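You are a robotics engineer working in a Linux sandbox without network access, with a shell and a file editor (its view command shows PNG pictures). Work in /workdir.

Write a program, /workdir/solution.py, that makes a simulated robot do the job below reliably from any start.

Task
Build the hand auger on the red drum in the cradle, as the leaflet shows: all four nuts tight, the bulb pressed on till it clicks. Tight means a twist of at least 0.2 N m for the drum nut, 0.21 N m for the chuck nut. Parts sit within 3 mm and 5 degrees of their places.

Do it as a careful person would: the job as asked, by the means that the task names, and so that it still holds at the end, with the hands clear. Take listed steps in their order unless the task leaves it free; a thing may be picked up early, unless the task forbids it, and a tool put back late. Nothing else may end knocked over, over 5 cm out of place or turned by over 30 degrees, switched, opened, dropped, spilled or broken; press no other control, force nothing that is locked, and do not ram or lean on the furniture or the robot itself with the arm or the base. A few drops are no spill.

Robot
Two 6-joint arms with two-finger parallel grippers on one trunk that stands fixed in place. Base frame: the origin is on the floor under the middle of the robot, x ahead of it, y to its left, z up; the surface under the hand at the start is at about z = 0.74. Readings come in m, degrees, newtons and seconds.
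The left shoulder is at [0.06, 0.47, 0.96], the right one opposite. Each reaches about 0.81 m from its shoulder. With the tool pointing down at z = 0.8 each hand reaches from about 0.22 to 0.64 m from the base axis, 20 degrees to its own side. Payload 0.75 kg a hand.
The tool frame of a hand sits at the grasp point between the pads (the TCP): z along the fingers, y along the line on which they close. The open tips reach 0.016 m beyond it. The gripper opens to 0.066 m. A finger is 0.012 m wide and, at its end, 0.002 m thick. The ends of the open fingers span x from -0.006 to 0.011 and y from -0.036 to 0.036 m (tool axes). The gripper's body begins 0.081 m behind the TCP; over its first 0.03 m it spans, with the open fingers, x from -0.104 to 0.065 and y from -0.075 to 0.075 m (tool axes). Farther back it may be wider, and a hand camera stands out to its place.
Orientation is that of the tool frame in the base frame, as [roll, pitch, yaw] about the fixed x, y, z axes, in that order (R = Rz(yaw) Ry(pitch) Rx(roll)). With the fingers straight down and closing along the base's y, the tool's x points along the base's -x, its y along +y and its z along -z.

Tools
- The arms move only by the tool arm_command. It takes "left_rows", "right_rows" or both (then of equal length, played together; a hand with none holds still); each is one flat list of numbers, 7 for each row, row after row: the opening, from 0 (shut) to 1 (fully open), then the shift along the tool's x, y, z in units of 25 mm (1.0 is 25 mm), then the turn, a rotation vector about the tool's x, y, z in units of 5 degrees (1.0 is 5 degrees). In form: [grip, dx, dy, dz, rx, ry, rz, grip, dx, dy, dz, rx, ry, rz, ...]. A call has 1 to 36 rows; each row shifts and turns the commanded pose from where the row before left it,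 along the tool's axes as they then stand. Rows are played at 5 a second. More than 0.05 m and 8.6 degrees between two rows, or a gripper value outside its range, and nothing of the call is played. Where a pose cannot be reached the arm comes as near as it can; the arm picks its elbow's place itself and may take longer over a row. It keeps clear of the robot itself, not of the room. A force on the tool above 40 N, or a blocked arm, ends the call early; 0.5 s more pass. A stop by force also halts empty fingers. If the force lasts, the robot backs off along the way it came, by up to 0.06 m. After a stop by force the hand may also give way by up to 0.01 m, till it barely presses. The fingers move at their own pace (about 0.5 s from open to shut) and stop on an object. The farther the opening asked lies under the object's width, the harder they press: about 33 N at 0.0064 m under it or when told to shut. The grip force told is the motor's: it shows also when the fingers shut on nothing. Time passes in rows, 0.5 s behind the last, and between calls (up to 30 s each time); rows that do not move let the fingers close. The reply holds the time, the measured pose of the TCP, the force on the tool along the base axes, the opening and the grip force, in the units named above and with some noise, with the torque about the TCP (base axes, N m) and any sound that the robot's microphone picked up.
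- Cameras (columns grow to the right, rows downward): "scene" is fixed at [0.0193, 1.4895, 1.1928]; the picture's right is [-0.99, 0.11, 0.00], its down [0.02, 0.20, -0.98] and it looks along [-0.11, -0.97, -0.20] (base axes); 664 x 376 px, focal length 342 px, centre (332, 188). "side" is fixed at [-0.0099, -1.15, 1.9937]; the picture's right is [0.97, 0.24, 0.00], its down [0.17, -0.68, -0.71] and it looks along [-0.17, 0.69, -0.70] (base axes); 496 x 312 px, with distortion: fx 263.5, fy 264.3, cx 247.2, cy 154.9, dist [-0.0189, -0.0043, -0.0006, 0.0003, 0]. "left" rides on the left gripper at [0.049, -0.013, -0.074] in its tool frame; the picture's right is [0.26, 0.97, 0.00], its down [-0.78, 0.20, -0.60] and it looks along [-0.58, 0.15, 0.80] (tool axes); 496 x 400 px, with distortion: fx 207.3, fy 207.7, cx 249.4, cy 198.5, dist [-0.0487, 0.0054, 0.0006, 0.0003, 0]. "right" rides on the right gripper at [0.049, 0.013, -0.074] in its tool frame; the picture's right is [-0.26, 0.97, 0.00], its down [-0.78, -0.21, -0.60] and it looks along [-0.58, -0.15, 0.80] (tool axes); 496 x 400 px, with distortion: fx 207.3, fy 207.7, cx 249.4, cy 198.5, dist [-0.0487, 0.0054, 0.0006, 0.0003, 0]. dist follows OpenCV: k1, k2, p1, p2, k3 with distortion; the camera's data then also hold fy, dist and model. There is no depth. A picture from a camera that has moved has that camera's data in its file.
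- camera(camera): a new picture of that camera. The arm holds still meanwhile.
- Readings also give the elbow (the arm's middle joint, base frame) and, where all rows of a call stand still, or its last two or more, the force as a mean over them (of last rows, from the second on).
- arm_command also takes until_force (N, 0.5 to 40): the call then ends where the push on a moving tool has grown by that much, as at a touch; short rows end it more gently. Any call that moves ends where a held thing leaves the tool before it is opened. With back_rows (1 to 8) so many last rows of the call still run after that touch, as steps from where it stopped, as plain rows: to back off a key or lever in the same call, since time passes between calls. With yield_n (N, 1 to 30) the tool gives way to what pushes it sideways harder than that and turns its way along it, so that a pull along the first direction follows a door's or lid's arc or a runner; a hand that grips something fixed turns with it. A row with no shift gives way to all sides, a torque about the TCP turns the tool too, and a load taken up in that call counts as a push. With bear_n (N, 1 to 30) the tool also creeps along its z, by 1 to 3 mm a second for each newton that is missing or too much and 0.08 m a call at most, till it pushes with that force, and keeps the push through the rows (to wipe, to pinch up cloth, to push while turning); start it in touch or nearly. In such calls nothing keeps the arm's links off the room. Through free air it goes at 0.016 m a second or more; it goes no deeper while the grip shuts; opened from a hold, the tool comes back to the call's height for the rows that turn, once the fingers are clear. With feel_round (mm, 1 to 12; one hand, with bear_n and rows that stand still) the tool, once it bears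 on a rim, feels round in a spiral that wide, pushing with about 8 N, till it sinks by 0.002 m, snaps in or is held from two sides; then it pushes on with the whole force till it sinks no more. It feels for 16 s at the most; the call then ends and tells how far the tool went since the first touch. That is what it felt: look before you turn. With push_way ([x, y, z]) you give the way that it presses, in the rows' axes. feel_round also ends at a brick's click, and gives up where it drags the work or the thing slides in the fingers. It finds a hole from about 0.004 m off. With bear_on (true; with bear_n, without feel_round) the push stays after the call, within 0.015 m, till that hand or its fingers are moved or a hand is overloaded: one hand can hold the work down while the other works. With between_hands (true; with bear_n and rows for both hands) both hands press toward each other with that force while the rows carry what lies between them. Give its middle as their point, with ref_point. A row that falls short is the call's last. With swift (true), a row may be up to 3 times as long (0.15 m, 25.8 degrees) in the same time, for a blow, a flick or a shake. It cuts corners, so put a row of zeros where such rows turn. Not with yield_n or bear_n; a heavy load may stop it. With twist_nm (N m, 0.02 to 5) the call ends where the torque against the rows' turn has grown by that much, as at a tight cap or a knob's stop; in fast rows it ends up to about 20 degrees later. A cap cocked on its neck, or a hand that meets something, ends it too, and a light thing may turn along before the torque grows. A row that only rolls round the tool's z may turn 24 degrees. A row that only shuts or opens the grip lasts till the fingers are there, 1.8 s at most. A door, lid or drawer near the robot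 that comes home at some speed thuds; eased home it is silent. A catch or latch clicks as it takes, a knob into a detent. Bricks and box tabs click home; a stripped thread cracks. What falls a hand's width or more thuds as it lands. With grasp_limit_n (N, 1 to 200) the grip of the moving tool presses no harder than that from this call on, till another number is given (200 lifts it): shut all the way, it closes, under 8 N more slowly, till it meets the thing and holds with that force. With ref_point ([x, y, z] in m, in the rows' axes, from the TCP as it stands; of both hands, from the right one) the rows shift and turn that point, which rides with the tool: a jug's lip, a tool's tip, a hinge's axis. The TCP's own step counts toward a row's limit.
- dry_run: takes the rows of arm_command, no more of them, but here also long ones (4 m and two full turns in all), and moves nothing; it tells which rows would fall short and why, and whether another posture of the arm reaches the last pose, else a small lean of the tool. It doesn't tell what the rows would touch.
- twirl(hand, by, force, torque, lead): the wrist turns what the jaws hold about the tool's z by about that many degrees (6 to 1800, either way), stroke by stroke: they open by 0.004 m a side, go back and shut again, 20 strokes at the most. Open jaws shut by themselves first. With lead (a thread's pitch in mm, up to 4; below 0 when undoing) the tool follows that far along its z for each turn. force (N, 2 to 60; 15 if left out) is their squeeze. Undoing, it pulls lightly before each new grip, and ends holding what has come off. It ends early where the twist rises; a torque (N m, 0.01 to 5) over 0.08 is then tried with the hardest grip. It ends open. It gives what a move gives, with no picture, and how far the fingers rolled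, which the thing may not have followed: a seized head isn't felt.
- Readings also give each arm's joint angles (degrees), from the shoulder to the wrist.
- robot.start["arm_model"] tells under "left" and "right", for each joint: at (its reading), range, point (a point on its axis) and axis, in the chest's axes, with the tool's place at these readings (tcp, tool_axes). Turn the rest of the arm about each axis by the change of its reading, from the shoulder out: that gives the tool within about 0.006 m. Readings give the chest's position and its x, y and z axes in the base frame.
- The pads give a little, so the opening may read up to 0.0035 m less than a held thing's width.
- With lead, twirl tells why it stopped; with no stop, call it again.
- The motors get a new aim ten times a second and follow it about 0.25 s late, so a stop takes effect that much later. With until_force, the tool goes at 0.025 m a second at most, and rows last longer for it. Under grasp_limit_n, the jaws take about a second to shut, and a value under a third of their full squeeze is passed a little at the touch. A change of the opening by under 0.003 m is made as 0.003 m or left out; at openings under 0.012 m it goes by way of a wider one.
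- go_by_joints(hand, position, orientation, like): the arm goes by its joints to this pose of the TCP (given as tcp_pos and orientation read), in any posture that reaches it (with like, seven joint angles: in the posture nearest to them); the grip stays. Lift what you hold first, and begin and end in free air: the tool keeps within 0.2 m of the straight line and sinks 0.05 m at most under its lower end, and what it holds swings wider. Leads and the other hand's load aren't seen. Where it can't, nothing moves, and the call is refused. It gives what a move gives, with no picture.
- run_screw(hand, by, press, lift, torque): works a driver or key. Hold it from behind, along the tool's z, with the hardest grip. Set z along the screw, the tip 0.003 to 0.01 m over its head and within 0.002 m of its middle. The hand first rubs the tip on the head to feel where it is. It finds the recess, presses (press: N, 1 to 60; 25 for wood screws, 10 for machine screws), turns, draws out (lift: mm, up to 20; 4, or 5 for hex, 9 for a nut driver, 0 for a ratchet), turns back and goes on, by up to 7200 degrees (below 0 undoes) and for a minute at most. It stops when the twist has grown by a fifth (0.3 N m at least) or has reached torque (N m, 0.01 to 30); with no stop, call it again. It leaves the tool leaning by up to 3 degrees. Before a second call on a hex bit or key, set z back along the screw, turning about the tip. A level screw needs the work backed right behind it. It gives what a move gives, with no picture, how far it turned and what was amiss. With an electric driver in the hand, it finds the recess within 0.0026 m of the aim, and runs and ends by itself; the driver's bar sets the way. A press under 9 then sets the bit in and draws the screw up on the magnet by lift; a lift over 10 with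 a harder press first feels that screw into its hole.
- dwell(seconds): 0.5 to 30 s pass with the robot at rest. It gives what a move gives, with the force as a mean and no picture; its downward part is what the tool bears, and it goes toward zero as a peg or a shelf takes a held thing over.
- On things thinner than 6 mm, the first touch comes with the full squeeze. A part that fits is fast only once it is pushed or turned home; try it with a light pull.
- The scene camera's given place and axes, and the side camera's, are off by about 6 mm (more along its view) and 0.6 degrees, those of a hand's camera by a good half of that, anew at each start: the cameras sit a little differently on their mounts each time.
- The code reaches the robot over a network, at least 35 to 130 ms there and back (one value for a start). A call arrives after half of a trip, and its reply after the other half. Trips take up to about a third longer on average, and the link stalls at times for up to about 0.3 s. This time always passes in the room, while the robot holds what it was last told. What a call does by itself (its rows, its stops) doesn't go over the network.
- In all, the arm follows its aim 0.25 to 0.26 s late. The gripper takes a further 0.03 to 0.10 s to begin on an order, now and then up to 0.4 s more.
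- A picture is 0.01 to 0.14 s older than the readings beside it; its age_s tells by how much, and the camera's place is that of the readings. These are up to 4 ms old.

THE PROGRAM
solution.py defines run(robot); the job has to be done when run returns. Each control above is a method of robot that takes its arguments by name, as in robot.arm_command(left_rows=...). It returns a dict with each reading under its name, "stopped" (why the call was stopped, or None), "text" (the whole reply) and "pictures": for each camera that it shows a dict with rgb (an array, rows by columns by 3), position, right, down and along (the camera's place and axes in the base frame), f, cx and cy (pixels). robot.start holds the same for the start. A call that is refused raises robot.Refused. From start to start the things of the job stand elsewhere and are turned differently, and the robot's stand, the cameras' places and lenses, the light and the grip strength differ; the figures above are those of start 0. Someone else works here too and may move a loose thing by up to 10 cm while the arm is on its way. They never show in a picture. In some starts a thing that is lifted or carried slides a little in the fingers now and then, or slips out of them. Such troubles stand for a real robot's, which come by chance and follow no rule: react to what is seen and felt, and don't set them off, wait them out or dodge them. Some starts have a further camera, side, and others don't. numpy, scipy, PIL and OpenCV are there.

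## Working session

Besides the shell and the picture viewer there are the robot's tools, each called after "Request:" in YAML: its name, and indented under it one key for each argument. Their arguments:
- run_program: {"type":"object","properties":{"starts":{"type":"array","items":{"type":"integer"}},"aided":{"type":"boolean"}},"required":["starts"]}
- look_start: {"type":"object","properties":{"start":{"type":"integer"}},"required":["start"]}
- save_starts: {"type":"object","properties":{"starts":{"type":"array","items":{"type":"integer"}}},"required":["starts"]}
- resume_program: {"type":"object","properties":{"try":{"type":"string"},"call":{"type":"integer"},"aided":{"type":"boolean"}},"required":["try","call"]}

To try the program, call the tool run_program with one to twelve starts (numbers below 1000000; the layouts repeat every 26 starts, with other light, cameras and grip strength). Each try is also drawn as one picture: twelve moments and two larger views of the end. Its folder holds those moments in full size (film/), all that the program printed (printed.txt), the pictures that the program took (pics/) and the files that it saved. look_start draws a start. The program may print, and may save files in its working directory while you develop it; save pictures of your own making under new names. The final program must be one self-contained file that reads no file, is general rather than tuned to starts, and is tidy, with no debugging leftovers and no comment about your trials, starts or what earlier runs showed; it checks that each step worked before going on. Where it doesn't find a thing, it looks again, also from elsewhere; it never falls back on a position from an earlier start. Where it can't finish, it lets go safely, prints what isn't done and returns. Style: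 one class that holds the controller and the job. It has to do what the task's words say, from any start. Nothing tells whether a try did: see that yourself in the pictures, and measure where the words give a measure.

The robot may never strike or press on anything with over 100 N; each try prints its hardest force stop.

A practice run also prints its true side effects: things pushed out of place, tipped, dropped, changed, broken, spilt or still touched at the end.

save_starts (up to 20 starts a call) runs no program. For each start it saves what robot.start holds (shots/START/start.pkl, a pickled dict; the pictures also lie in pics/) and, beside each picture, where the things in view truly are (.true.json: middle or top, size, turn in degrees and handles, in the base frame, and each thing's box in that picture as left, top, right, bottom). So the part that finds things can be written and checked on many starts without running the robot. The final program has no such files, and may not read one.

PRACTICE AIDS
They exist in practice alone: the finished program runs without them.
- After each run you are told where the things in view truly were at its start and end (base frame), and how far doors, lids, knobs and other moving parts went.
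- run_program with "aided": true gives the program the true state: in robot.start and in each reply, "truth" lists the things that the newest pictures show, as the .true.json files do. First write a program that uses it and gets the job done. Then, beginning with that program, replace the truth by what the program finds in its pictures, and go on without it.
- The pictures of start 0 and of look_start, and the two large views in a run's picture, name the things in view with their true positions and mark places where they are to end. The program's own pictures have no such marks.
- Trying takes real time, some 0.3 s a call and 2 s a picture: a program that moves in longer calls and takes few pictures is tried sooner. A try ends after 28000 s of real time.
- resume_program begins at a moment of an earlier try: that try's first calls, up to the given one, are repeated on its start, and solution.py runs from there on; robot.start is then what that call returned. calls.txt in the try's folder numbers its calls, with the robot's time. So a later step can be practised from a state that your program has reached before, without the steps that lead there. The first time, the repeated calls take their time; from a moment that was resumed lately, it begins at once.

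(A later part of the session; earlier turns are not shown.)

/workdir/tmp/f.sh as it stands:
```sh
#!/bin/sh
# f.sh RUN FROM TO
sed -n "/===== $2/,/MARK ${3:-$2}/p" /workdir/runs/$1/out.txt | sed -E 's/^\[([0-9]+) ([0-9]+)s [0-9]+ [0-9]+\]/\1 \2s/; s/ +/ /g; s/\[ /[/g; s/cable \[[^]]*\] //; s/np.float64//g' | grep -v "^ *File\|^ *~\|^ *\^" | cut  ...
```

```bash
cd /workdir; sh tmp/f.sh 050_start69 13 20 220 | head -60; echo; sh tmp/f.sh 050_start71 14 20 220 | head -50; echo; sh tmp/f.sh 050_start73 17 20 200 | head -80
```

```text
755 1746s ===== 13swing_handle grip
757 1748s inspect [-0.8 0. 0.9] [-0.2 0.1 -1.6] [0.8 0.75 0.88] seat 62.7 -76.57 ([0.534, 0.053, 0.889], -78.0, 2)
757 1748s plan swing right from -76.57 by 40.0
766 1774s inspect [-0.9 -0.1 0.8] [-0.2 0.1 -1.6] [0.83 0.82 0.87] seat 63.2 -36.58 ([0.562, 0.071, 0.889], -38.0, 2)
766 1774s TROUBLE the handle of the pistol grip is out of reach ['swing_handle', 'plan_swing', 'plan_swing']
766 1774s recover [None, None]
771 1784s inspect [-0.8 0.1 0.8] [-0.2 0.1 -1.6] [0.83 0.85 0.83] seat 63.2 -35.75 ([0.562, 0.071, 0.889], -38.0, 2)
771 1784s TROUBLE the handle of the pistol grip is out of reach ['swing_handle', 'plan_swing', 'plan_swing']
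771 1784s recover [None, None]
776 1794s inspect [-0.8 -0.4 1. ] [-0.2 0.1 -1.7] [0.83 0.77 0.82] seat 62.8 -35.75 ([0.562, 0.071, 0.889], -38.0, 2)
776 1794s TROUBLE the handle of the pistol grip is out of reach ['swing_handle', 'plan_swing', 'plan_swing']
Stopped: the handle of the pistol grip is out of reach. Not done: point the pistol grip as in the leaflet; put the collet on; put the chuck nut on; tighten the chuck nut; put the bulb on; press the bulb home; check how t
776 1794s recover [None, None]
779 1800s end MB 483

639 1485s ===== 14slide_on collet
644 1495s find collet moved [2. 0. 1.] 0.5 up91 e[314. -291. -7.]
644 1495s TROUBLE there is no way to grip the collet ['slide_on', 'present', 'fetch', 'plan', 'plan']
644 1495s recover [None, None]
651 1508s find collet moved [-2. -0. -0.] 0.55 up90 e[312. -292. -7.]
651 1508s TROUBLE there is no way to grip the collet ['slide_on', 'present', 'fetch', 'plan', 'plan']
651 1508s recover [None, None]
658 1522s find collet moved [1. 0. 0.] 0.56 up91 e[312. -291. -7.]
658 1522s TROUBLE there is no way to grip the collet ['slide_on', 'present', 'fetch', 'plan', 'plan']
Stopped: there is no way to grip the collet. Not done: put the collet on; put the chuck nut on; tighten the chuck nut; put the bulb on; press the bulb home; check how the pistol grip points
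658 1522s recover [None, None]
661 1529s end MB 467

1032 2287s ===== 17set_bulb bulb
1037 2302s find bulb moved [-2. -1. 5.] 0.83 e[-2. -3. 4.]
1037 2302s plan bulb [308. -120. 744.] left cost 0.36 hold 0 tilt 40 az -120 direct
1040 2315s confirm True [1. 1.5 -3.5] [0.7] e[-1. -1. 0.]
1042 2317s confirm True [0.4 -0. 0.4] [0.71 0.84] e[-1. -1. 1.]
1047 2323s grasp 0.8 0.83 open 0.0216 26.2 lean [0.2 0.2] e[-1. -1. 0.]
1049 2328s grasp 0.6 0.49 open 0.0216 26.2 lean [0.2 -0.3] e[-4. -4. 6.] tilt10
1049 2328s bring az -45 q [-42. 29. 62. -1. 50. 8.] turned 75
1052 2335s grasp 39.0 0.59 open 0.0216 25.8 lean [-8.4 8.2] up12 e[-3. -4. -22.] tilt9
1055 2339s inspect [-0.4 -0.7 1.3] [0.2 -0.2 -2.4] part [0.2 -0.2 -0.3] [0.1 0.4 -0.1] wit [0.6 -0.4 -0.3] [0.71 0.32 0.35 0.82 0.59 0.34]
1062 2348s lower [-0.4 0.3 -3.7] -> [-0.5 -0.3 1. ] foot z 171.3 F [22.9, -21.0, 8.1]
1065 2352s bear False [1.4 -1. -1.6]
 [1067] heard: thud, thud
1071 2363s inspect [-0.9 -0.8 1.8] [-0. -0.1 -1.8] [0.75 0.25 0.3 ] seat 167.1 ([0.711, -0.013, 0.75], 171.0, 81)
1071 2363s MARK 17
1071 2363s ===== 18press_bulb bulb
1075 2371s inspect [0. -0.7 1. ] [-0.1 -0.3 -2.3] wit [0.8 0.3 -0.7] [0.65 0.38 0.15 0.84 0.92 0.24] seat 171.7 ([0.711, -0.013, 0.75], 171.0, 81)
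1079 2376s bear None [0.2 -1.5 13.1]
1085 2388s inspect [0.5 -0.4 -0. ] [-0.2 -0.1 -2.9] wit [1.3 0.9 -1.6] [0.65 0.04 0.18 0.84 0.79 0.21] seat 171.1 ([0.711, -0.013, 0.75], 171.0, 81)
1090 2395s bear None [2.3 -0.3 6.4]
1096 2406s inspect [0.3 -0.3 0.2] [-0.6 -0. -3. ] wit [1.3 1.2 -1.3] [0.66 0.04 0.34 0.83 1. 0.24] seat 170.4 ([0.711, -0.013, 0.75], 171.0, 81)
1101 2413s bear None [1.8 -1.4 8.2]
1102 2414s TROUBLE the bulb does not click on ['press_bulb']
1102 2414s recover [None, None]
1112 2437s inspect [-0. -0.6 1.4] [-0.1 -0.3 -2.4] wit [0.4 0.4 -0.3] [0.67 0.47 0.19 0.83 0.94 0.21] seat 170.6 ([0.711, -0.013, 0.75], 171.0, 81)
1116 2442s bear None [1.8 -1.9 13.8]
1122 2454s inspect [0.3 -0.3 0.3] [-0.6 -0. -3. ] wit [0.8 1.5 -1.1] [0.62 0.25 0.36 0.82 1. 0.22] seat 170.0 ([0.711, -0.013, 0.75], 171.0, 81)
1125 2459s bear None [1.8 -1.5 10.9]
1131 2471s inspect [0. 0. 0.4] [-0.5 -0.1 -2.9] wit [1.1 1.3 -1.5] [0.64 0. 0.37 0.84 1. 0.19] seat 169.4 ([0.711, -0.013, 0.75], 171.0, 81)
1138 2479s bear None [2.8 -1. 18.1]
1139 2482s TROUBLE the bulb does not click on ['press_bulb']
1139 2482s recover [None, None]
1149 2504s inspect [-0.5 -1. 1.3] [0.1 -0.2 -2.5] wit [0.7 -0.3 -0.4] [0.74 0. 0.18 0.84 0.91 0.15] seat 166.6 ([0.711, -0.013, 0.75], 171.0, 81)
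1154 2511s bear None [-1.6 0.9 35.7]
1160 2523s inspect [-0.3 -1. 1.6] [0.1 -0.2 -2.3] wit [0.4 -0.3 -0.1] [0.71 0. 0.18 0.82 1. 0.3 ] seat 165.7 ([0.711, -0.013, 0.75], 171.0, 81)
1163 2527s bear None [1.4 -1.7 7.6]
1169 2539s inspect [-0. -0.6 0.7] [-0.2 -0.1 -2.7] wit [0.9 0.3 -0.9] [0.62 0. 0.16 0.82 0.67 0.26] seat 166.1 ([0.711, -0.013, 0.75], 171.0, 81)
1175 2547s bear None [1.5 -1.8 23.7]
1176 2549s TROUBLE the bulb does not click on ['press_bulb']
Stopped: the bulb does not click on. Not done: press the bulb home; check how the pistol grip points
1176 2549s recover [None, None]
1182 2562s end MB 497
```

```bash
cd /workdir; cat dev/job_2.py; cat dev/job_5.py
```

```text
    # ------------------------------------------------------------ putting parts on the drum

    def add(self, thing, seat):
        """Counts a part as built in, at a place in the drum's frame."""
        thing.seat, thing.place = seat, self.drum.place @ seat

    def built(self, but):
        """The shape of what has been built, without the coil."""
        return [solid for thing in self.things if thing.seat is not None and thing.kind is not COIL and thing is not but
                for solid in placed(thing.kind.shape, thing.seat)]

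    def post_witness(self, arm, target):
        """Brings the other hand's camera to where it sees a point from the side; tells that arm, or None."""
        other, space = self.other(arm), self.space(hand=arm)
        self.set_grip(other, OPENING, 0)
        ahead = heading(self.tool(arm)[:3, 1]) - 90
        for swing in sorted((-30, -15, 0, 15, 30), key=lambda s: abs(wrap(heading(target - other.shoulder) + s - ahead - 90, 180))):
            tool = self.vantage(other, target, swing, 42, 0, np.array([-0.02, 0, 0.085]), space)
            if tool is not None and np.linalg.norm(tool[:3, 3] - target) < 0.2:
                self.travel(other, tool, alone=False)
                return other
        return None

    def inspect(self, arm, witness=None, part=None):
        """Fits the drum's place as an arm reckons it and the cable's place in the drum.

        With them goes the held part's place in the fingers, or else the seat of a part that has been put on.
        """
        views = [self.look(looker) for looker in (arm, witness) if looker]
        tool, shape, thing, middle = self.tool(arm), self.built(part), arm.held, pose(self.drum.place[:3, 3] + UP * 0.1)
        coil = next((other for other in self.things if other.kind is COIL and other.seat is not None), None)
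        fingers = [(FINGERS[k], tool @ pose([0, side * arm.opening / 2, 0])) for k, side in enumerate((1, -1))]

        def layout(x):
            drum, items = nudged(self.drum.place, x), []
            bodies = [(shape, drum)] + ([(CABLE, drum @ pose([*x[6:8], coil.seat[2, 3]]))] if coil else [])
            bodies += [(thing.kind.shape, tool @ self.regrasped(thing, x[8:14]) @ thing.grasp)] if thing else []
            bodies += [(part.kind.shape, drum @ nudged(part.seat, x[8:14]))] if part else []
            for view in views:
                eye = inverse(view.pose if view.arm is arm else nudged(middle, x[14:]) @ inverse(middle) @ view.pose)
                seen = [(solids, eye @ place) for solids, place in bodies]
                screens = view.screens + [(solids, eye @ place) for solids, place in fingers if view.arm is not arm]
                items += [(view, *body, screens + [other for other in seen if other is not body]) for body in seen]
            return items

        loose = [0.3 * MM, 0.3 * MM, 3 * MM, 0.3, 0.3, 3] if part else [MM, 0.4 * MM, MM, 0.5, 1, 0.5]
        slack = min(CABLE_SLACK.get(other.kind.name, 2 * MM) for other in self.things if other.seat is not None)
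        spread = [2 * MM] * 3 + [0.4, 0.4, 2] + [slack] * 2 + loose + [3 * MM] * 3 + [0.5] * 3
        start, found = np.zeros(20), None
        start[6:8] = np.clip(coil.seat[:2, 3], -slack, slack) if coil else 0
        if witness:
            view, solids, place, screens = next(item for item in layout(start) if item[0].arm is witness)
            shift = best_shift(view, contour(view, solids, place, screens, 4), 14)[0]
            start[14:17] = -view.pose[:3, :2] @ shift * place[2, 3] / view.focal[0]
        for yaw in (0, -2.5, 2.5):
            start[5] = yaw
            result = fit(layout, spread, (7, 5, 3, 2, 1.5, 1.5), start)
            found = result if found is None or result.scores[0] > found.scores[0] else found
            if found.scores[0] > 0.6:
                break
        if thing:
            thing.grasp = self.regrasped(thing, found.x[8:14]) @ thing.grasp
        if part:
            self.add(part, nudged(part.seat, found.x[8:14] * [0, 0, 1, 0, 0, 1]))
        if coil:
            self.add(coil, pose([*found.x[6:8], coil.seat[2, 3]]))
        found.site = nudged(self.drum.place, found.x)
        return found

    def on_cable(self, seat):
        """A seat moved sideways onto the cable."""
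        coil = next(thing for thing in self.things if thing.kind is COIL)
        return pose([*coil.seat[:2, 3], seat[2, 3]], seat[:3, :3])

    def dock(self, arm, witness, seat, level, depth, cable=False, mouth=0.0, turning=(0.5, 0.5, 0.5)):
        """Lines the held part up above a level where it meets something, and lowers it past that by some depth.

        The seat is its place in the drum's frame, the level a height above that, and the mouth the height on the part that
        meets the other thing. It tells the tool's pose for the part on its seat.
        """
        thing, site = arm.held, self.drum.place
        for attempt in range(6):
            if attempt or -self.miss(arm, site @ seat @ inverse(thing.grasp), PAD)[2] > level + 0.012:
                self.line(arm, pose(UP * (level + 0.006)) @ site @ seat @ inverse(thing.grasp), 0.012)
                if self.gauge_grasp(arm) > 0.003:
                    self.line(arm, pose(UP * (level + 0.006)) @ site @ seat @ inverse(thing.grasp), 0.012)
            site = self.inspect(arm, witness).site
            seat = self.on_cable(seat) if cable else seat
            goal, point = site @ seat @ inverse(thing.grasp), carry(thing.grasp, UP * mouth)
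            goal = pose(polar(0.3 * MM * max(attempt - 1, 0), heading(goal[:3, 1]) + 90 + 160 * attempt)) @ goal
            self.settle(arm, pose(UP * (level + 0.003)) @ goal, point, 0.4 * MM, turning=turning)
            left = self.lower(arm, pose(UP * (level - depth)) @ goal, point, 0.005)
            if left < depth - 0.004:
                return goal
        raise Trouble(f'the {thing.kind.name} does not go on')

    def target(self, thing):
        """The goal of a part on the drum."""
        step = thing.step
        return self.goal(thing, self.drum.place @ step.seat, step.low, step.high, thing.kind is GRIP)

    def present(self, thing):
        """Fetches a part and holds it above its seat; tells the arm, and the seat turned as the part is."""
        goal = self.target(thing)
        arm = self.fetch(thing, goal)
        return arm, thing.step.seat @ self.bring(arm, goal)

    def seated(self, thing, seat, slack=0.0025):
        """Looks whether a part sits at a seat or within some slack of it; if so it counts as built in."""
        place = thing.place
        self.add(thing, seat)
        if self.view_work(thing).scores[-1] > 0.8 * thing.kind.least and abs(thing.seat[2, 3] - seat[2, 3]) < slack:
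            self.add(thing, pose([*thing.seat[:2, 3], seat[2, 3]], thing.seat[:3, :3] if thing.kind is GRIP else seat[:3, :3]))
            return True
        thing.place, thing.seat = place, None
        return False

    def let_be(self, arm, seat, margin=0.008, slack=0.0025):
        """Lets go of the held part on the drum and checks that it has got to its seat."""
        thing = arm.held
        self.release(arm, self.drum.place @ seat, margin)
        if not self.seated(thing, seat, slack):
            thing.place = None
            raise Trouble(f'the {thing.kind.name} does not sit in its place')

    def seat_coil(self, thing):
        arm, seat = self.present(thing)
        tool, foot = self.drum.place @ seat @ inverse(thing.grasp), thing.grasp[:3, 3]
        for attempt in range(5):
            self.line(arm, pose(UP * 0.03) @ tool, 0.008)
            self.gauge_grasp(arm)
            tool = pose(polar(1.5 * MM * (attempt > 1), 120 * attempt)) @ self.drum.place @ seat @ inverse(thing.grasp)
            self.settle(arm, pose(UP * 0.026) @ tool, foot, 0.7 * MM, 2 * MM)
            if self.lower(arm, pose(-UP * 0.004) @ tool, foot, 0.012) < 0.014:
                return self.let_be(arm, seat, 0.025, 0.004)
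        raise Trouble('the coil does not go into the drum')

    def seat_cover(self, thing):
        arm, seat = self.present(thing)
        witness = self.post_witness(arm, self.drum.place[:3, 3] + UP * 0.07)
        tool = self.dock(arm, witness, seat, 0.13, 0.055, True, 0.06)
        self.lower(arm, pose(UP * 0.035) @ tool, thing.grasp[:3, 3])
        tool = self.dock(arm, witness, seat, 0.0205, 0.01, turning=(0.5, 0.5, 1.5))
        if self.lower(arm, pose(-UP * 0.004) @ tool, thing.grasp[:3, 3], 0.008) > 0.007:
            raise Trouble('the cover does not go down onto the drum')
        self.let_be(arm, np.eye(4), 0.012)

    def slide_on(self, thing):
        """Puts a part over the cable and slides it down to its seat."""
        arm, seat = self.present(thing)
        witness = self.post_witness(arm, self.drum.place[:3, 3] + UP * (thing.step.level - 0.015))
        tool = self.dock(arm, witness, seat, thing.step.level - seat[2, 3], 0.009, thing.kind is COLLET)
        body, space = hand_points(arm.side, thing.kind.width + 0.008), self.space()
        heights = np.arange(0, thing.step.low, 0.002)
        low = next((z for z in heights if clearance(space, pose(UP * z) @ tool[None], body) > 2 * MM), thing.step.low)
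        self.lower(arm, pose(UP * (low or -0.004)) @ tool, thing.grasp[:3, 3], 0.012)
        self.let_be(arm, pose(UP * 0.006 * (thing.kind is CHUCK)) @ seat, slack=0.004 if thing.kind is CHUCK else 0.003)

    def plan_swing(self, thing):
        """The arm, the poses of its shut fingers and the angle for the next push on the pistol grip's handle."""
        now, space, best = heading(thing.seat[:3, 0]), self.space([thing]), (np.inf,)
        ahead = wrap(HANDLE - now)
        for whole, most in product((ahead, ahead - np.copysign(360, ahead)), (100, 40)):
            sweep = np.clip(whole, -most, most)
            angles = now + np.sign(sweep) * np.linspace(-18.5, abs(sweep) - 11.5, 3 + int(abs(sweep) / 5))
            for arm, swing, tilt in product(self.arms, (-60, -30, 0, 30, 60), (10, 25, 40, 55)):
                azimuth = heading(self.drum.place[:3, 3] - arm.shoulder) + swing
                path = np.array([hand_at(carry(self.drum.place, polar(0.085, angle, thing.seat[2, 3] + 0.024)), TIP, azimuth, tilt)
                                 for angle in angles])
                cost = self.stance(arm, path[None], 0, space)[0] + abs(whole - sweep) / 30 + abs(whole) / 50 + tilt / 50
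                if cost < best[0] and misses(carry(inverse(thing.place) @ path[0], hand_points(arm.side, 0)), GRIP.posts):
                    best = cost, arm, path, sweep
        if best[0] == np.inf:
            raise Trouble('the handle of the pistol grip is out of reach')
        return best[1:]

    def swing_handle(self, thing):
        """Pushes the pistol grip's handle round with the shut fingers till it points as in the leaflet."""
        for attempt in range(10):
            self.view_work(thing)
            if abs(wrap(HANDLE - heading(thing.seat[:3, 0]))) < 2 + 0.2 * attempt:
                return
            arm, path, sweep = self.plan_swing(thing)
            self.set_grip(arm, 0, 0)
            self.travel(arm, pose(UP * 0.025) @ path[0])
            self.line(arm, path[0], 0.01)
            self.settle(arm, path[0], TIP, MM, tries=2)
            self.follow(arm, [self.joints(arm, tool) for tool in path[1:]], 0.008)
            self.line(arm, pose(UP * 0.025 + 0.004 * unit((path[-2] - path[-1])[:3, 3])) @ self.tool(arm), 0.012)
            self.add(thing, thing.seat @ pose(rotation=turn('z', sweep)))
        raise Trouble('the pistol grip does not point as in the leaflet')

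    def view_work(self, thing):
        """Looks at a part that has been put on and fits its seat."""
        arms = sorted(self.arms, key=lambda arm: np.linalg.norm(arm.shoulder - thing.place[:3, 3]) + 0.1 * arm.parked)
        space = self.space()
        for swings, arm, tilt in product(((0, 20, -20), (45, -45, 70, -70)), arms, (35, 50, 20)):
            tools = (self.vantage(arm, thing.place[:3, 3], swing, tilt, 0, np.array([-0.02, 0, 0.1]), space) for swing in swings)
            tool = next((tool for tool in tools if tool is not None), None)
            if tool is not None:
                self.set_grip(arm, OPENING, 0)
                self.travel(arm, tool)
                return self.inspect(arm, part=thing)
        raise Trouble(f'the {thing.kind.name} cannot be looked at')

    def bear(self, arm, tool, point, forces, give):
        """Pushes down at a pose with growing forces till something snaps; tells whether it did, or None if the tool slid off."""
        q, snapped = self.joints(arm, tool), False
        for force in forces:
            self.drive(arm, [(q, -UP * (force - 2)), (q, -UP * force)], 2)
            miss = self.miss(arm, tool, point)
            snapped = any(sound in self.reply['text'] for sound in ('snap', 'click'))
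            if snapped or np.linalg.norm(miss[:3]) > give:
                snapped = snapped or None
                break
        self.drive(arm, [(arm.q, -UP * force * share) for share in (0.6, 0.3, 0)])
        return snapped

    def set_bulb(self, thing):
        """Sets the bulb on the cable's end, and tries with a light push that it is borne there."""
        arm, seat = self.present(thing)
        witness = self.post_witness(arm, self.drum.place[:3, 3] + UP * (CABLE_TOP - 0.02))
        for _ in range(3):
            tool = self.dock(arm, witness, seat, CABLE_TOP - seat[2, 3], 0.006, True)
            if self.bear(arm, pose(UP * 0.0025) @ tool, thing.grasp[:3, 3], (3, 5), 0.008) is not None:
                return self.let_be(arm, self.on_cable(pose(UP * 0.0025) @ seat), slack=0.006)
            self.line(arm, pose(UP * 0.022) @ tool, 0.008)
            self.gauge_grasp(arm)
        raise Trouble('the bulb does not go onto the cable')

    def press_bulb(self, thing):
        """Pushes on the bulb's top with the shut fingertips till it clicks."""
        top, best = UP * BULB.shape[0].outline[-1, 1], (np.inf,)
        for arm, swing, tilt in product(self.arms, (0, -25, 25), (15, 25, 35, 45, 55)):
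            azimuth = heading(thing.place[:3, 3] - arm.shoulder) + swing
            path = np.array([hand_at(carry(thing.place, top) + UP * rise, TIP, azimuth, tilt) for rise in (0, 0.03)])
            cost = self.stance(arm, path[None], 0, self.space([thing]))[0] + tilt / 40 + abs(swing) / 50
            best = min(best, (cost, arm, azimuth, tilt), key=lambda way: way[0])
        if best[0] == np.inf:
            raise Trouble('the bulb is out of reach')
        _, arm, azimuth, tilt = best
        for _ in range(3):
            self.set_grip(arm, 0.03, 0)
            self.travel(arm, hand_at(carry(thing.place, top) + UP * 0.012, TIP, azimuth, tilt))
            site = self.inspect(arm, self.post_witness(arm, thing.place[:3, 3]), thing).site
            tool = hand_at(carry(site @ thing.seat, top), TIP, azimuth, tilt)
            self.set_grip(arm, 0, 0)
            self.settle(arm, pose(UP * 0.004) @ tool, TIP, 0.7 * MM)
            snapped = self.bear(arm, tool, TIP, range(4, 31, 3), 0.006)
            self.line(arm, pose(UP * 0.025) @ tool, 0.01)
            if snapped:
                return self.add(thing, self.on_cable(thing.step.seat))
        raise Trouble('the bulb does not click on')

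    # ------------------------------------------------------------ the whole job

    def prepare(self):
        """Gauges the cameras and the arms, and finds the drum and the parts."""
        for arm in self.arms:
            self.gauge_camera(arm)
        views = []
        for shift in (0, 0.08, -0.05):
            if self.drum.place is None:
                views += self.sweep(shift)
                self.find_drum(views)
        if self.drum.place is None:
            raise Trouble('the drum is not to be seen')
        arms = sorted(self.arms, key=lambda arm: np.linalg.norm(arm.shoulder - self.drum.place[:3, 3]))
        for ways, wanted in zip(GAUGING, (self.parts[:2], self.parts)):
            for arm in arms:
                self.gauge_arm(arm, ways)
            self.survey(wanted, views)

    def recover(self):
        """Takes the hands up and off the work, and stands on the table what one of them holds."""
        for arm in sorted(self.arms, key=lambda arm: bool(arm.held)):
            if arm.held:
                place = self.tool(arm) @ arm.held.grasp
                if np.hypot(*(place - self.drum.place)[:2, 3]) < 0.1:
                    step = arm.held.step
                    self.line(arm, pose(UP * max(RIM + step.seat[2, 3] + step.high - place[2, 3], 0)) @ self.tool(arm), 0.012)
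                self.put_back(arm)
            elif not arm.parked:
                self.set_grip(arm, arm.opening + 0.006)
                self.lift(arm, 0.03)
            self.park(arm)

    def persist(self, action, *things):
        """Does a step; after trouble, it recovers and tries the step again."""
        for left in (2, 1, 0):
            try:
                return action(*things)
            except (Trouble, self.robot.Refused):
                if not left:
                    raise
            try:
                self.recover()
            except Trouble:
                self.recover()

    def steps(self):
        coil, cover, *nuts, ring, grip, collet, chuck, bulb = self.parts
        return [('find the parts', self.prepare), ('move hemmed-in parts', self.gather), ('lay the coil in', self.seat_coil, coil),
                ('move hemmed-in parts', self.gather), ('put the cover on', self.seat_cover, cover),
                *[(f'run drum nut {k + 1} down', self.start_nut, nut) for k, nut in enumerate(nuts)],
                *[(f'tighten drum nut {k + 1}', self.fasten_nut, nut) for k, nut in enumerate(nuts)],
                ('put the thrust ring on', self.slide_on, ring), ('put the pistol grip on', self.slide_on, grip),
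                ('point the pistol grip as in the leaflet', self.swing_handle, grip),
                ('put the collet on', self.slide_on, collet), ('put the chuck nut on', self.slide_on, chuck),
                ('tighten the chuck nut', self.screw_chuck, chuck), ('put the bulb on', self.set_bulb, bulb),
                ('press the bulb home', self.press_bulb, bulb), ('check how the pistol grip points', self.swing_handle, grip)]

    def run(self):
        steps = self.steps()
        try:
            while steps:
                self.persist(*steps[0][1:])
                steps.pop(0)
            print('The auger is built.')
        except (Trouble, self.robot.Refused) as trouble:
            print(f'Stopped: {trouble}. Not done:', '; '.join(step[0] for step in steps))
        for _ in range(2):
            try:
                return self.recover()
            except (Trouble, self.robot.Refused) as trouble:
                print(f'The hands are not clear yet: {trouble}.')
```

```bash
cd /workdir; cat dev/job_3.py; sh tmp/f.sh 050_start70 09 20 170 | head -70; python tmp/nuts.py 050_start70
```

```text
    # ------------------------------------------------------------ turning nuts

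    def start_nut(self, thing):
        """Sets a drum nut on its stud, where it slides down to the start of its thread, and runs it down."""
        if thing.seat is None:
            arm, seat = self.present(thing)
            self.dock(arm, None, seat, 0.015, 0.012)
            self.let_be(arm, pose(UP * 0.0055) @ thing.step.seat, 0.006, 0.003)
        self.roll_nut(thing)

    def plan_roll(self, thing):
        """The arm, and the facing, lean and side of a finger's flank, that best roll a drum nut along its rim."""
        top = carry(self.drum.place, [*thing.seat[:2, 3], STUD_TOP])
        outward, best = heading(top - self.drum.place[:3, 3]), (np.inf,)
        ways = list(product(outward + np.arange(-60, 61, 5), np.outer((-1, 1), (30, 35, 40, 44, 48, 52, 56)).ravel(), (1, -1)))
        paths = np.array([[flank_at(top + polar(NUT.width / 2, facing) + polar(along, facing - 90), facing, lean, side)
                           for along in flank_span(lean)] for facing, lean, side in ways])
        for arm in self.arms:
            costs = self.stance(arm, paths, 0, self.space([thing]), load=3)
            costs += [3 * abs(np.cos(np.radians(facing - heading(top - arm.shoulder)))) + abs(abs(lean) - 48) / 20
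                      for facing, lean, _ in ways]
            best = min(best, (costs.min(), arm, *ways[costs.argmin()]), key=lambda way: way[0])
        if best[0] == np.inf:
            raise Trouble('a drum nut is out of reach')
        return best[1:]

    def roll_nut(self, thing):
        """Runs a drum nut down its stud by stroking its rim with the flank of the shut fingers."""
        arm, facing, lean, side = self.plan_roll(thing)
        first, last = flank_span(lean)
        site, push, inset = self.drum.place, -polar(5.5, facing), 0.2 * (last - first)

        def tool(along, gap, rise=0.0):
            top = carry(site, [*thing.seat[:2, 3], STUD_TOP + rise])
            return flank_at(top + polar(NUT.width / 2 + gap, facing) + polar(along, facing - 90), facing, lean, side)

        def stroke(start, end):
            steps = [(start, 0.005, 0.0), (start, -0.002, push / 2)] + [(along, -0.002, push) for along in np.linspace(start, end, 4)]
            steps += [(end, 0.003, 0.0), (end, 0.005, 0.0), ((start + end) / 2, 0.005, 0.0)]
            return [(self.joints(arm, tool(along, gap)), force) for along, gap, force in steps]

        self.park(self.other(arm))
        self.set_grip(arm, 0, 0)
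        rounds = [0.0] * int(np.clip(thing.seat[2, 3] - NUT_SEAT - 0.0007, 0, 0.0043) / 0.00085) + [inset] * int(0.34 / (last - first - inset))
        for _ in range(3):
            self.travel(arm, tool(last, 0.008, 0.025))
            site = self.inspect(arm, part=thing).site
            self.line(arm, tool(last, 0.007), 0.01)
            self.settle(arm, tool(last, 0.005), FLANK * [1, side, 1], MM, tries=2)
            while rounds and self.drive(arm, 3 * (steps := stroke(first + rounds[0], last - rounds[0]))):
                self.rebase(arm, steps[-1][0], 0.3)
                rounds.pop(0)
            self.line(arm, tool(first, 0.01, 0.025), 0.012)
            if not rounds:
                return self.add(thing, pose([*thing.seat[:2, 3], NUT_SEAT]))
        raise Trouble('a drum nut does not run down')

    def plan_pinch(self, thing, middle, shortest, longest, tips):
        """The (cost, arm, tilt, azimuths) of the best clockwise stroke of the fingers about an upright axis.

        It shuns strokes that would wedge a leaning finger in between a drum nut and the cover.
        """
        best, space = (np.inf,), self.space([thing])
        for arm, tilt in product(self.arms, (0, 8, 16, 25, 32, 39, 45, 50)):
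            azimuths, point = heading(middle - arm.shoulder) + np.arange(150, -151, -3), nip_of(tilt) if thing.kind is NUT else PAD
            tools = np.array([[hand_at(middle + UP * rise, point, azimuth, tilt) for rise in (0, 0.03)] for azimuth in azimuths])
            costs = self.stance(arm, tools, thing.kind.width + 0.005, space, tips)
            if thing.kind is NUT:
                wedging = abs(wrap(azimuths - heading(middle - self.drum.place[:3, 3]) - 90)) < 45
                costs += wedging * tilt / 6
            for count in range(shortest // 3 + 1, longest // 3 + 2):
                worst = np.lib.stride_tricks.sliding_window_view(costs, count).max(1)
                cost = worst.min() + tilt / 30 + 4 * np.log(longest / (3 * count - 3))
                best = min(best, (cost, arm, tilt, azimuths[worst.argmin():][:count]), key=lambda way: way[0])
        return best

    def twist(self, arm):
        """The clockwise twist on what the fingers hold, from the last joint's torque."""
        along = self.tool(arm)[:3, 2]
        return (self.reply[arm.name + '_ft_torque'] @ along + 0.07) / along[2]

    def stroke(self, arm, path, push, rows):
        """Turns the hand along some joint readings; tells the twist felt after each few rows."""
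        twists = np.full(-(-len(path) // rows), -np.inf)
        for k in range(len(twists)):
            if not self.drive(arm, [(q, push) for q in path[k * rows:][:rows]]):
                break
            twists[k] = self.twist(arm)
        return twists

    def wrench(self, arm, thing, path, push, rows, idle):
        """Grips a nut and turns it, till the twist is ample or the fingers lose it; tells the twists beyond the idle ones."""
        self.set_grip(arm, 0, 3)
        twists = []
        for k, base in enumerate(idle):
            if arm.opening < thing.kind.width - 0.003 or max(twists, default=0) > 0.36:
                break
            twists.append(self.stroke(arm, path[k * rows:][:rows], push, rows)[0] - base)
        self.set_grip(arm, thing.kind.width + 0.008)
        return twists or [0.0]

    def tighten_nut(self, thing):
        """Tightens a drum nut with the fingertips; where the cover is in their way, they slide down it to the nut.

        It tells whether the nut has borne the twist that is asked for.
        """
        top = carry(self.drum.place, [*thing.seat[:2, 3], STUD_TOP])
        ways = [(*self.plan_pinch(thing, top - UP * depth, 9, 27, tips), aim, push)
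                for depth, tips, aim, push in ((0.008, MM, 0.007, 0.0), (0.0025, -MM, 0.005, -3 * UP))]
        way = ways[int(ways[1][0] + 3 < ways[0][0])]
        if way[0] == np.inf:
            raise Trouble('a drum nut is out of reach')
        _, arm, tilt, azimuths, depth, push = way
        azimuths = np.linspace(azimuths[0], azimuths[-1], len(azimuths) // 2 + 2)

        def tool(azimuth, rise):
            return hand_at(top + UP * rise, nip_of(tilt), azimuth, tilt)

        def path(rise):
            return [self.joints(arm, tool(azimuth, rise)) for azimuth in azimuths[1:]]

        self.park(self.other(arm))
        self.set_grip(arm, NUT.width + 0.008, 0)
        self.travel(arm, tool(azimuths[0], 0.012))
        peaks, idle = [], self.stroke(arm, path(0.012), 0.0, 1)
        while len(peaks) < 3 + (tilt > 20) or len(peaks) < 7 and sorted(peaks)[-3] < 0.25:
            self.line(arm, tool(azimuths[0], 0.007), 0.01)
            top = carry(self.inspect(arm, part=thing).site, [*thing.seat[:2, 3], STUD_TOP])
            self.add(thing, pose([*thing.seat[:2, 3], NUT_SEAT]))
            if len(peaks) == 3 and max(peaks) < 0.15:
                break
            self.settle(arm, tool(azimuths[0], 0.003), TIP, 0.7 * MM, tries=3)
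            self.drive(arm, [(self.joints(arm, tool(azimuths[0], -rise)), push) for rise in (MM, depth, depth)])
            peaks.append(max(self.wrench(arm, thing, path(-depth), push, 1, idle)))
            self.lift(arm, depth + 0.008, 0.008)
        self.lift(arm, 0.02)
        return sorted(peaks)[-2] > 0.2

    def fasten_nut(self, thing):
        for _ in range(3):
            if self.tighten_nut(thing):
                return
            self.roll_nut(thing)
        raise Trouble('a drum nut does not get tight')

    def screw_chuck(self, thing):
        """Screws the chuck nut down, stroke by stroke, till it is tight."""
        middle = self.drum.place[:3, 3] + UP * (SHOULDER + 0.02)
        cost, *way = self.plan_pinch(thing, middle, 30, 180, 2 * MM)
        if cost == np.inf:
            raise Trouble('the chuck nut is out of reach')
        arm, tilt, azimuths = way
        azimuths, turned, hard = azimuths[::2], 0, 0
        self.park(self.other(arm))
        self.set_grip(arm, CHUCK.width + 0.012, 0)
        self.travel(arm, hand_at(middle + UP * 0.03, PAD, azimuths[0], tilt))
        self.line(arm, hand_at(middle, PAD, azimuths[0], tilt), 0.012)
        middle = carry(self.inspect(arm, part=thing).site, UP * (SHOULDER + 0.02))
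        path, rows, idle = [self.joints(arm, hand_at(middle, PAD, azimuth, tilt)) for azimuth in azimuths], 3, None
        while hard < 3 and turned < 3500:
            self.settle(arm, self.tool(arm, path[0]), PAD, MM, tries=2)
            if idle is None:
                idle = self.stroke(arm, path[1:], 0.0, rows)
                done = len(path)
            else:
                twists = self.wrench(arm, thing, path[1:], -1.5 * UP, rows, idle)
                done, hard = rows * len(twists), hard + 1 if np.percentile(twists, 70) > 0.17 else 0
            self.follow(arm, path[:done][::-1])
            turned += 6 * done
        self.lift(arm, 0.03)
        if hard < 3 or not self.seated(thing, thing.step.seat):
            raise Trouble('the chuck nut does not get tight')
436 1211s ===== 09fasten_nut nut
436 1211s plan pinch 1.28 left 25 [-61. -88.]
436 1211s plan pinch 1.06 left 16 [-7. -34.]
446 1228s inspect [-1. 0.3 0.5] [0.2 -0.3 -1.5] [0.57 0.7 0.29] seat 3.2 ([0.435, 0.223, 0.82], 128.0, 0)
458 1241s wrench [-0.01 0.05 -0.06 0.08 -0.17 0.16] idle [-0.14 -0.16] 0.0234
461 1245s inspect [-0.5 -0.1 -0. ] [0.3 -0.4 -1.6] [0.52 0.75 0.31] seat 3.2 ([0.435, 0.222, 0.82], 102.0, 0)
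471 1256s wrench [0.07 0.12 0.1 0.13 -0.01 0.17] idle [-0.14 -0.16] 0.0238
474 1260s inspect [-0.4 -0.2 -0. ] [0.2 -0.3 -1.5] [0.51 0.44 0.29] seat 3.2 ([0.435, 0.222, 0.82], 75.0, 0)
484 1270s wrench [-0.12 -0.06 -0.05 -0.12 -0.13 0.16] idle [-0.14 -0.16] 0.0234
487 1274s inspect [-0.4 -0.1 0.2] [0.2 -0.3 -2. ] [0.54 0.7 0.34] seat 3.1 ([0.436, 0.222, 0.82], 48.0, 0)
499 1287s wrench [-0.11 -0.11 0.07 -0.04 -0.18 0.16] idle [-0.14 -0.16] 0.0238
502 1291s inspect [-0.2 -0.1 0.1] [0.2 -0.4 -2. ] [0.55 0.7 0.33] seat 3.0 ([0.436, 0.222, 0.82], 22.0, 0)
514 1304s wrench [0.03 -0.03 0.12 -0.01 -0.01 0.08] idle [-0.14 -0.16] 0.0234
517 1308s inspect [-0.2 -0.3 0.4] [0.2 -0.4 -1.9] [0.54 0.7 0.31] seat 2.7 ([0.436, 0.222, 0.82], -5.0, 0)
529 1320s wrench [-0.09 -0.12 -0.05 0.14 -0.22 0.21] idle [-0.14 -0.16] 0.0234
532 1324s inspect [-0.2 -0.3 0. ] [0.3 -0.3 -1.8] [0.55 0.8 0.3 ] seat 2.9 ([0.436, 0.222, 0.82], -32.0, 0)
544 1337s wrench [0.05 0. 0.08 0.05 -0.04 0.03] idle [-0.14 -0.16] 0.0238
546 1340s plan roll left [59.75 35. -1. ]
548 1344s inspect [0.9 0.6 1. ] [-0.3 -0.1 -1. ] [0.62 0. 0.2 ] seat 4.6 ([0.435, 0.222, 0.82], -59.0, 0)
570 1485s plan pinch 1.28 left 25 [-61. -88.]
570 1485s plan pinch 1.06 left 16 [-7. -34.]
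579 1495s inspect [-0.5 -0.3 -0.1] [0.4 -0.3 -0.6] [0.51 0.9 0.31] seat 2.5 ([0.434, 0.221, 0.82], -58.0, 0)
590 1508s wrench [0.1 0.02 -0.05 -0.11 0.11 -0.07] idle [-0.16 -0.04] 0.0234
593 1511s inspect [-0.2 -0.4 -0.3] [0.3 -0.3 -0.8] [0.47 0.9 0.27] seat 2.6 ([0.435, 0.222, 0.82], -85.0, 0)
603 1522s wrench [0.06 -0.09 0.06 0.07 0.14 -0.15] idle [-0.16 -0.04] 0.0238
606 1526s inspect [0. -0.3 -0. ] [0.4 -0.3 -1.2] [0.49 0.9 0.32] seat 2.6 ([0.435, 0.222, 0.82], -113.0, 0)
618 1539s wrench [0.04 0.02 -0.03 -0.02 -0.14 -0.03] idle [-0.16 -0.04] 0.0234
621 1542s inspect [-0.3 0.3 0.1] [0.3 -0.3 -0.7] [0.51 0.9 0.18] seat 2.4 ([0.435, 0.222, 0.82], -140.0, 0)
622 1545s plan roll left [59.75 35. -1. ]
624 1548s inspect [0.7 1.2 1.1] [-0.3 -0.1 -0.8] [0.61 0. 0.19] seat 4.3 ([0.435, 0.222, 0.82], -140.0, 0)
646 1690s plan pinch 1.28 left 25 [-61. -88.]
646 1690s plan pinch 1.06 left 16 [-7. -34.]
655 1700s inspect [-0.3 -0.4 -0.3] [0.3 -0.5 -0.5] [0.49 1. 0.21] seat 2.6 ([0.434, 0.221, 0.82], -139.0, 0)
666 1712s wrench [-0.07 0.06 0.07 0.03 -0.08 0.08] idle [-0.15 -0.11] 0.0234
669 1716s inspect [-0.3 -0.5 -0.1] [0.3 -0.5 -0.2] [0.49 0.82 0.21] seat 2.7 ([0.434, 0.221, 0.82], -167.0, 0)
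681 1729s wrench [0.05 0.06 0.13 0.12 0.02 0.12] idle [-0.15 -0.11] 0.0238
684 1732s inspect [-0.1 -0.6 -0.3] [0.3 -0.3 -0.4] [0.46 0.8 0.34] seat 2.5 ([0.434, 0.221, 0.819], 166.0, 0)
696 1746s wrench [0.02 0.08 0.06 0.05 0.01 0.08] idle [-0.15 -0.11] 0.0234
699 1749s inspect [-0.3 -0. 0.1] [0.3 -0.4 0.2] [0.52 0. 0.19] seat 2.5 ([0.433, 0.221, 0.819], 138.0, 0)
700 1752s plan roll left [59.75 35. -1. ]
702 1755s inspect [-0.1 1.8 2.2] [-0.3 0.3 -0.1] [0.54 0. 0.18] seat 3.7 ([0.433, 0.221, 0.819], 138.0, 0)
725 1898s TROUBLE a drum nut does not get tight ['fasten_nut']
725 1898s recover [None, None]
728 1904s plan pinch 1.28 left 25 [-61. -88.]
728 1904s plan pinch 1.06 left 16 [-7. -34.]
737 1915s inspect [-0.2 -0.7 -0.3] [0.4 -0.5 -0.6] [0.49 1. 0.32] seat 2.2 ([0.434, 0.221, 0.819], 138.0, 0)
749 1928s wrench [-0.18 -0.15 -0.17 0.09 -0.08 0.12] idle [-0.08 -0.13] 0.0238
752 1932s inspect [-0.1 -0.3 -0.2] [0.4 -0.5 -0.6] [0.51 0.8 0.16] seat 2.4 ([0.434, 0.222, 0.819], 111.0, 0)
764 1944s wrench [0.01 -0.09 -0.03 -0.08 -0. 0.09] idle [-0.08 -0.13] 0.0234
767 1948s inspect [-0.6 0.2 -0.3] [0.4 -0.4 0.1] [0.51 0.88 0.23] seat 8.7 ([0.433, 0.222, 0.819], 84.0, 0)
777 1959s wrench [0.02 -0.1 0.12 -0.11 -0.01 0.17] idle [-0.08 -0.13] 0.0234
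780 1962s inspect [-0.6 0.1 -0.1] [0.4 -0.4 0.2] [0.49 0.8 0.14] seat 6.0 ([0.433, 0.222, 0.819], 57.0, 0)
792 1975s wrench [-0.05 -0.01 0.02 0.06 0.06 0.04] idle [-0.08 -0.13] 0.0238
795 1979s inspect [-0.3 0.5 -0.1] [0.4 -0.3 0.8] [0.48 1. 0.82] seat 9.4 ([0.432, 0.221, 0.819], 29.0, 0)
807 1992s wrench [-0.01 0. 0.1 0.07 0.14 0.14] idle [-0.08 -0.13] 0.0234
810 1996s inspect [-0.3 0.2 -0.1] [0.5 -0.3 0.8] [0.47 0.9 0.23] seat 6.2 ([0.433, 0.221, 0.819], 3.0, 0)
822 2009s wrench [-0.16 0.01 -0.11 0.12 0.14 0.08] idle [-0.08 -0.13] 0.0238
825 2012s inspect [-0.4 0.5 -0.2] [0.4 -0.3 1.1] [0.49 0.8 0.83] seat 9.3 ([0.432, 0.221, 0.819], -26.0, 0)
836 2025s wrench [0.05 0.03 0.06 0.07 -0.01 0.13] idle [-0.08 -0.13] 0.0234
838 2027s plan roll left [59.75 35. -1. ]
840 2030s inspect [-0.1 2.4 2.4] [-0.3 0.3 1.3] [0.56 0. 0.19] seat 2.9 ([0.432, 0.221, 0.819], -53.0, 0)
863 2173s plan pinch 1.28 left 25 [-61. -88.]
863 2173s plan pinch 1.06 left 16 [-7. -34.]
872 2184s inspect [-0.6 -0.6 0.3] [0.3 -0.5 -0.5] [0.49 1. 0.32] seat 1.6 ([0.433, 0.221, 0.819], -55.0, 0)
884 2197s wrench [0.02 0.03 0.02 -0.01 0.1 -0.01] idle [-0.11 -0.04] 0.0234
887 2201s inspect [-0.3 -0.3 -0.2] [0.4 -0.4 -0.2] [0.5 1. 0.27] seat 9.0 ([0.434, 0.221, 0.819], -82.0, 0)
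898 2213s wrench [0.04 -0.05 0.05 0.06 0.17 0.02] idle [-0.11 -0.04] 0.0238
901 2217s inspect [-0.5 -0. -0.9] [0.6 -0.3 -2.3] [0.46 1. 0.18] seat 4.3 ([0.433, 0.222, 0.819], -109.0, 0)
913 2230s wrench [0.05 0.14 -0.1 0.13 0.05 0.07] idle [-0.11 -0.04] 0.0234
916 2234s inspect [-0.5 -0.3 -0.2] [0.4 -0.4 -2.1] [0.54 0.8 0.33] seat 1.7 ([0.436, 0.222, 0.819], -137.0, 0)
050 70 0 G34 deep  left 8 [33. 12.] z 814 D 11 -1 n 3 med 0.35 max 0.43 open 23.8 23.4 23.4
050 70 1 G34 deep  left 25 [-61. -88.] z 817 D -30 -3 n 39 med 0.02 max 0.21 open 23.4 23.8 23.4 23.8 23.4 23.4 23.8 23.4 23.8 23.4 23.4 23.8 23.4 23.8 23.4 23.4 23.8 23.4 23.8 23.4 23.4 23.8 23.4 23.8 23.8 23.4 23.8 23.4 23.8 23.8 23.4 23.8 23.4 23.8 23.8 23.4 23.8 23.4 23.8
```

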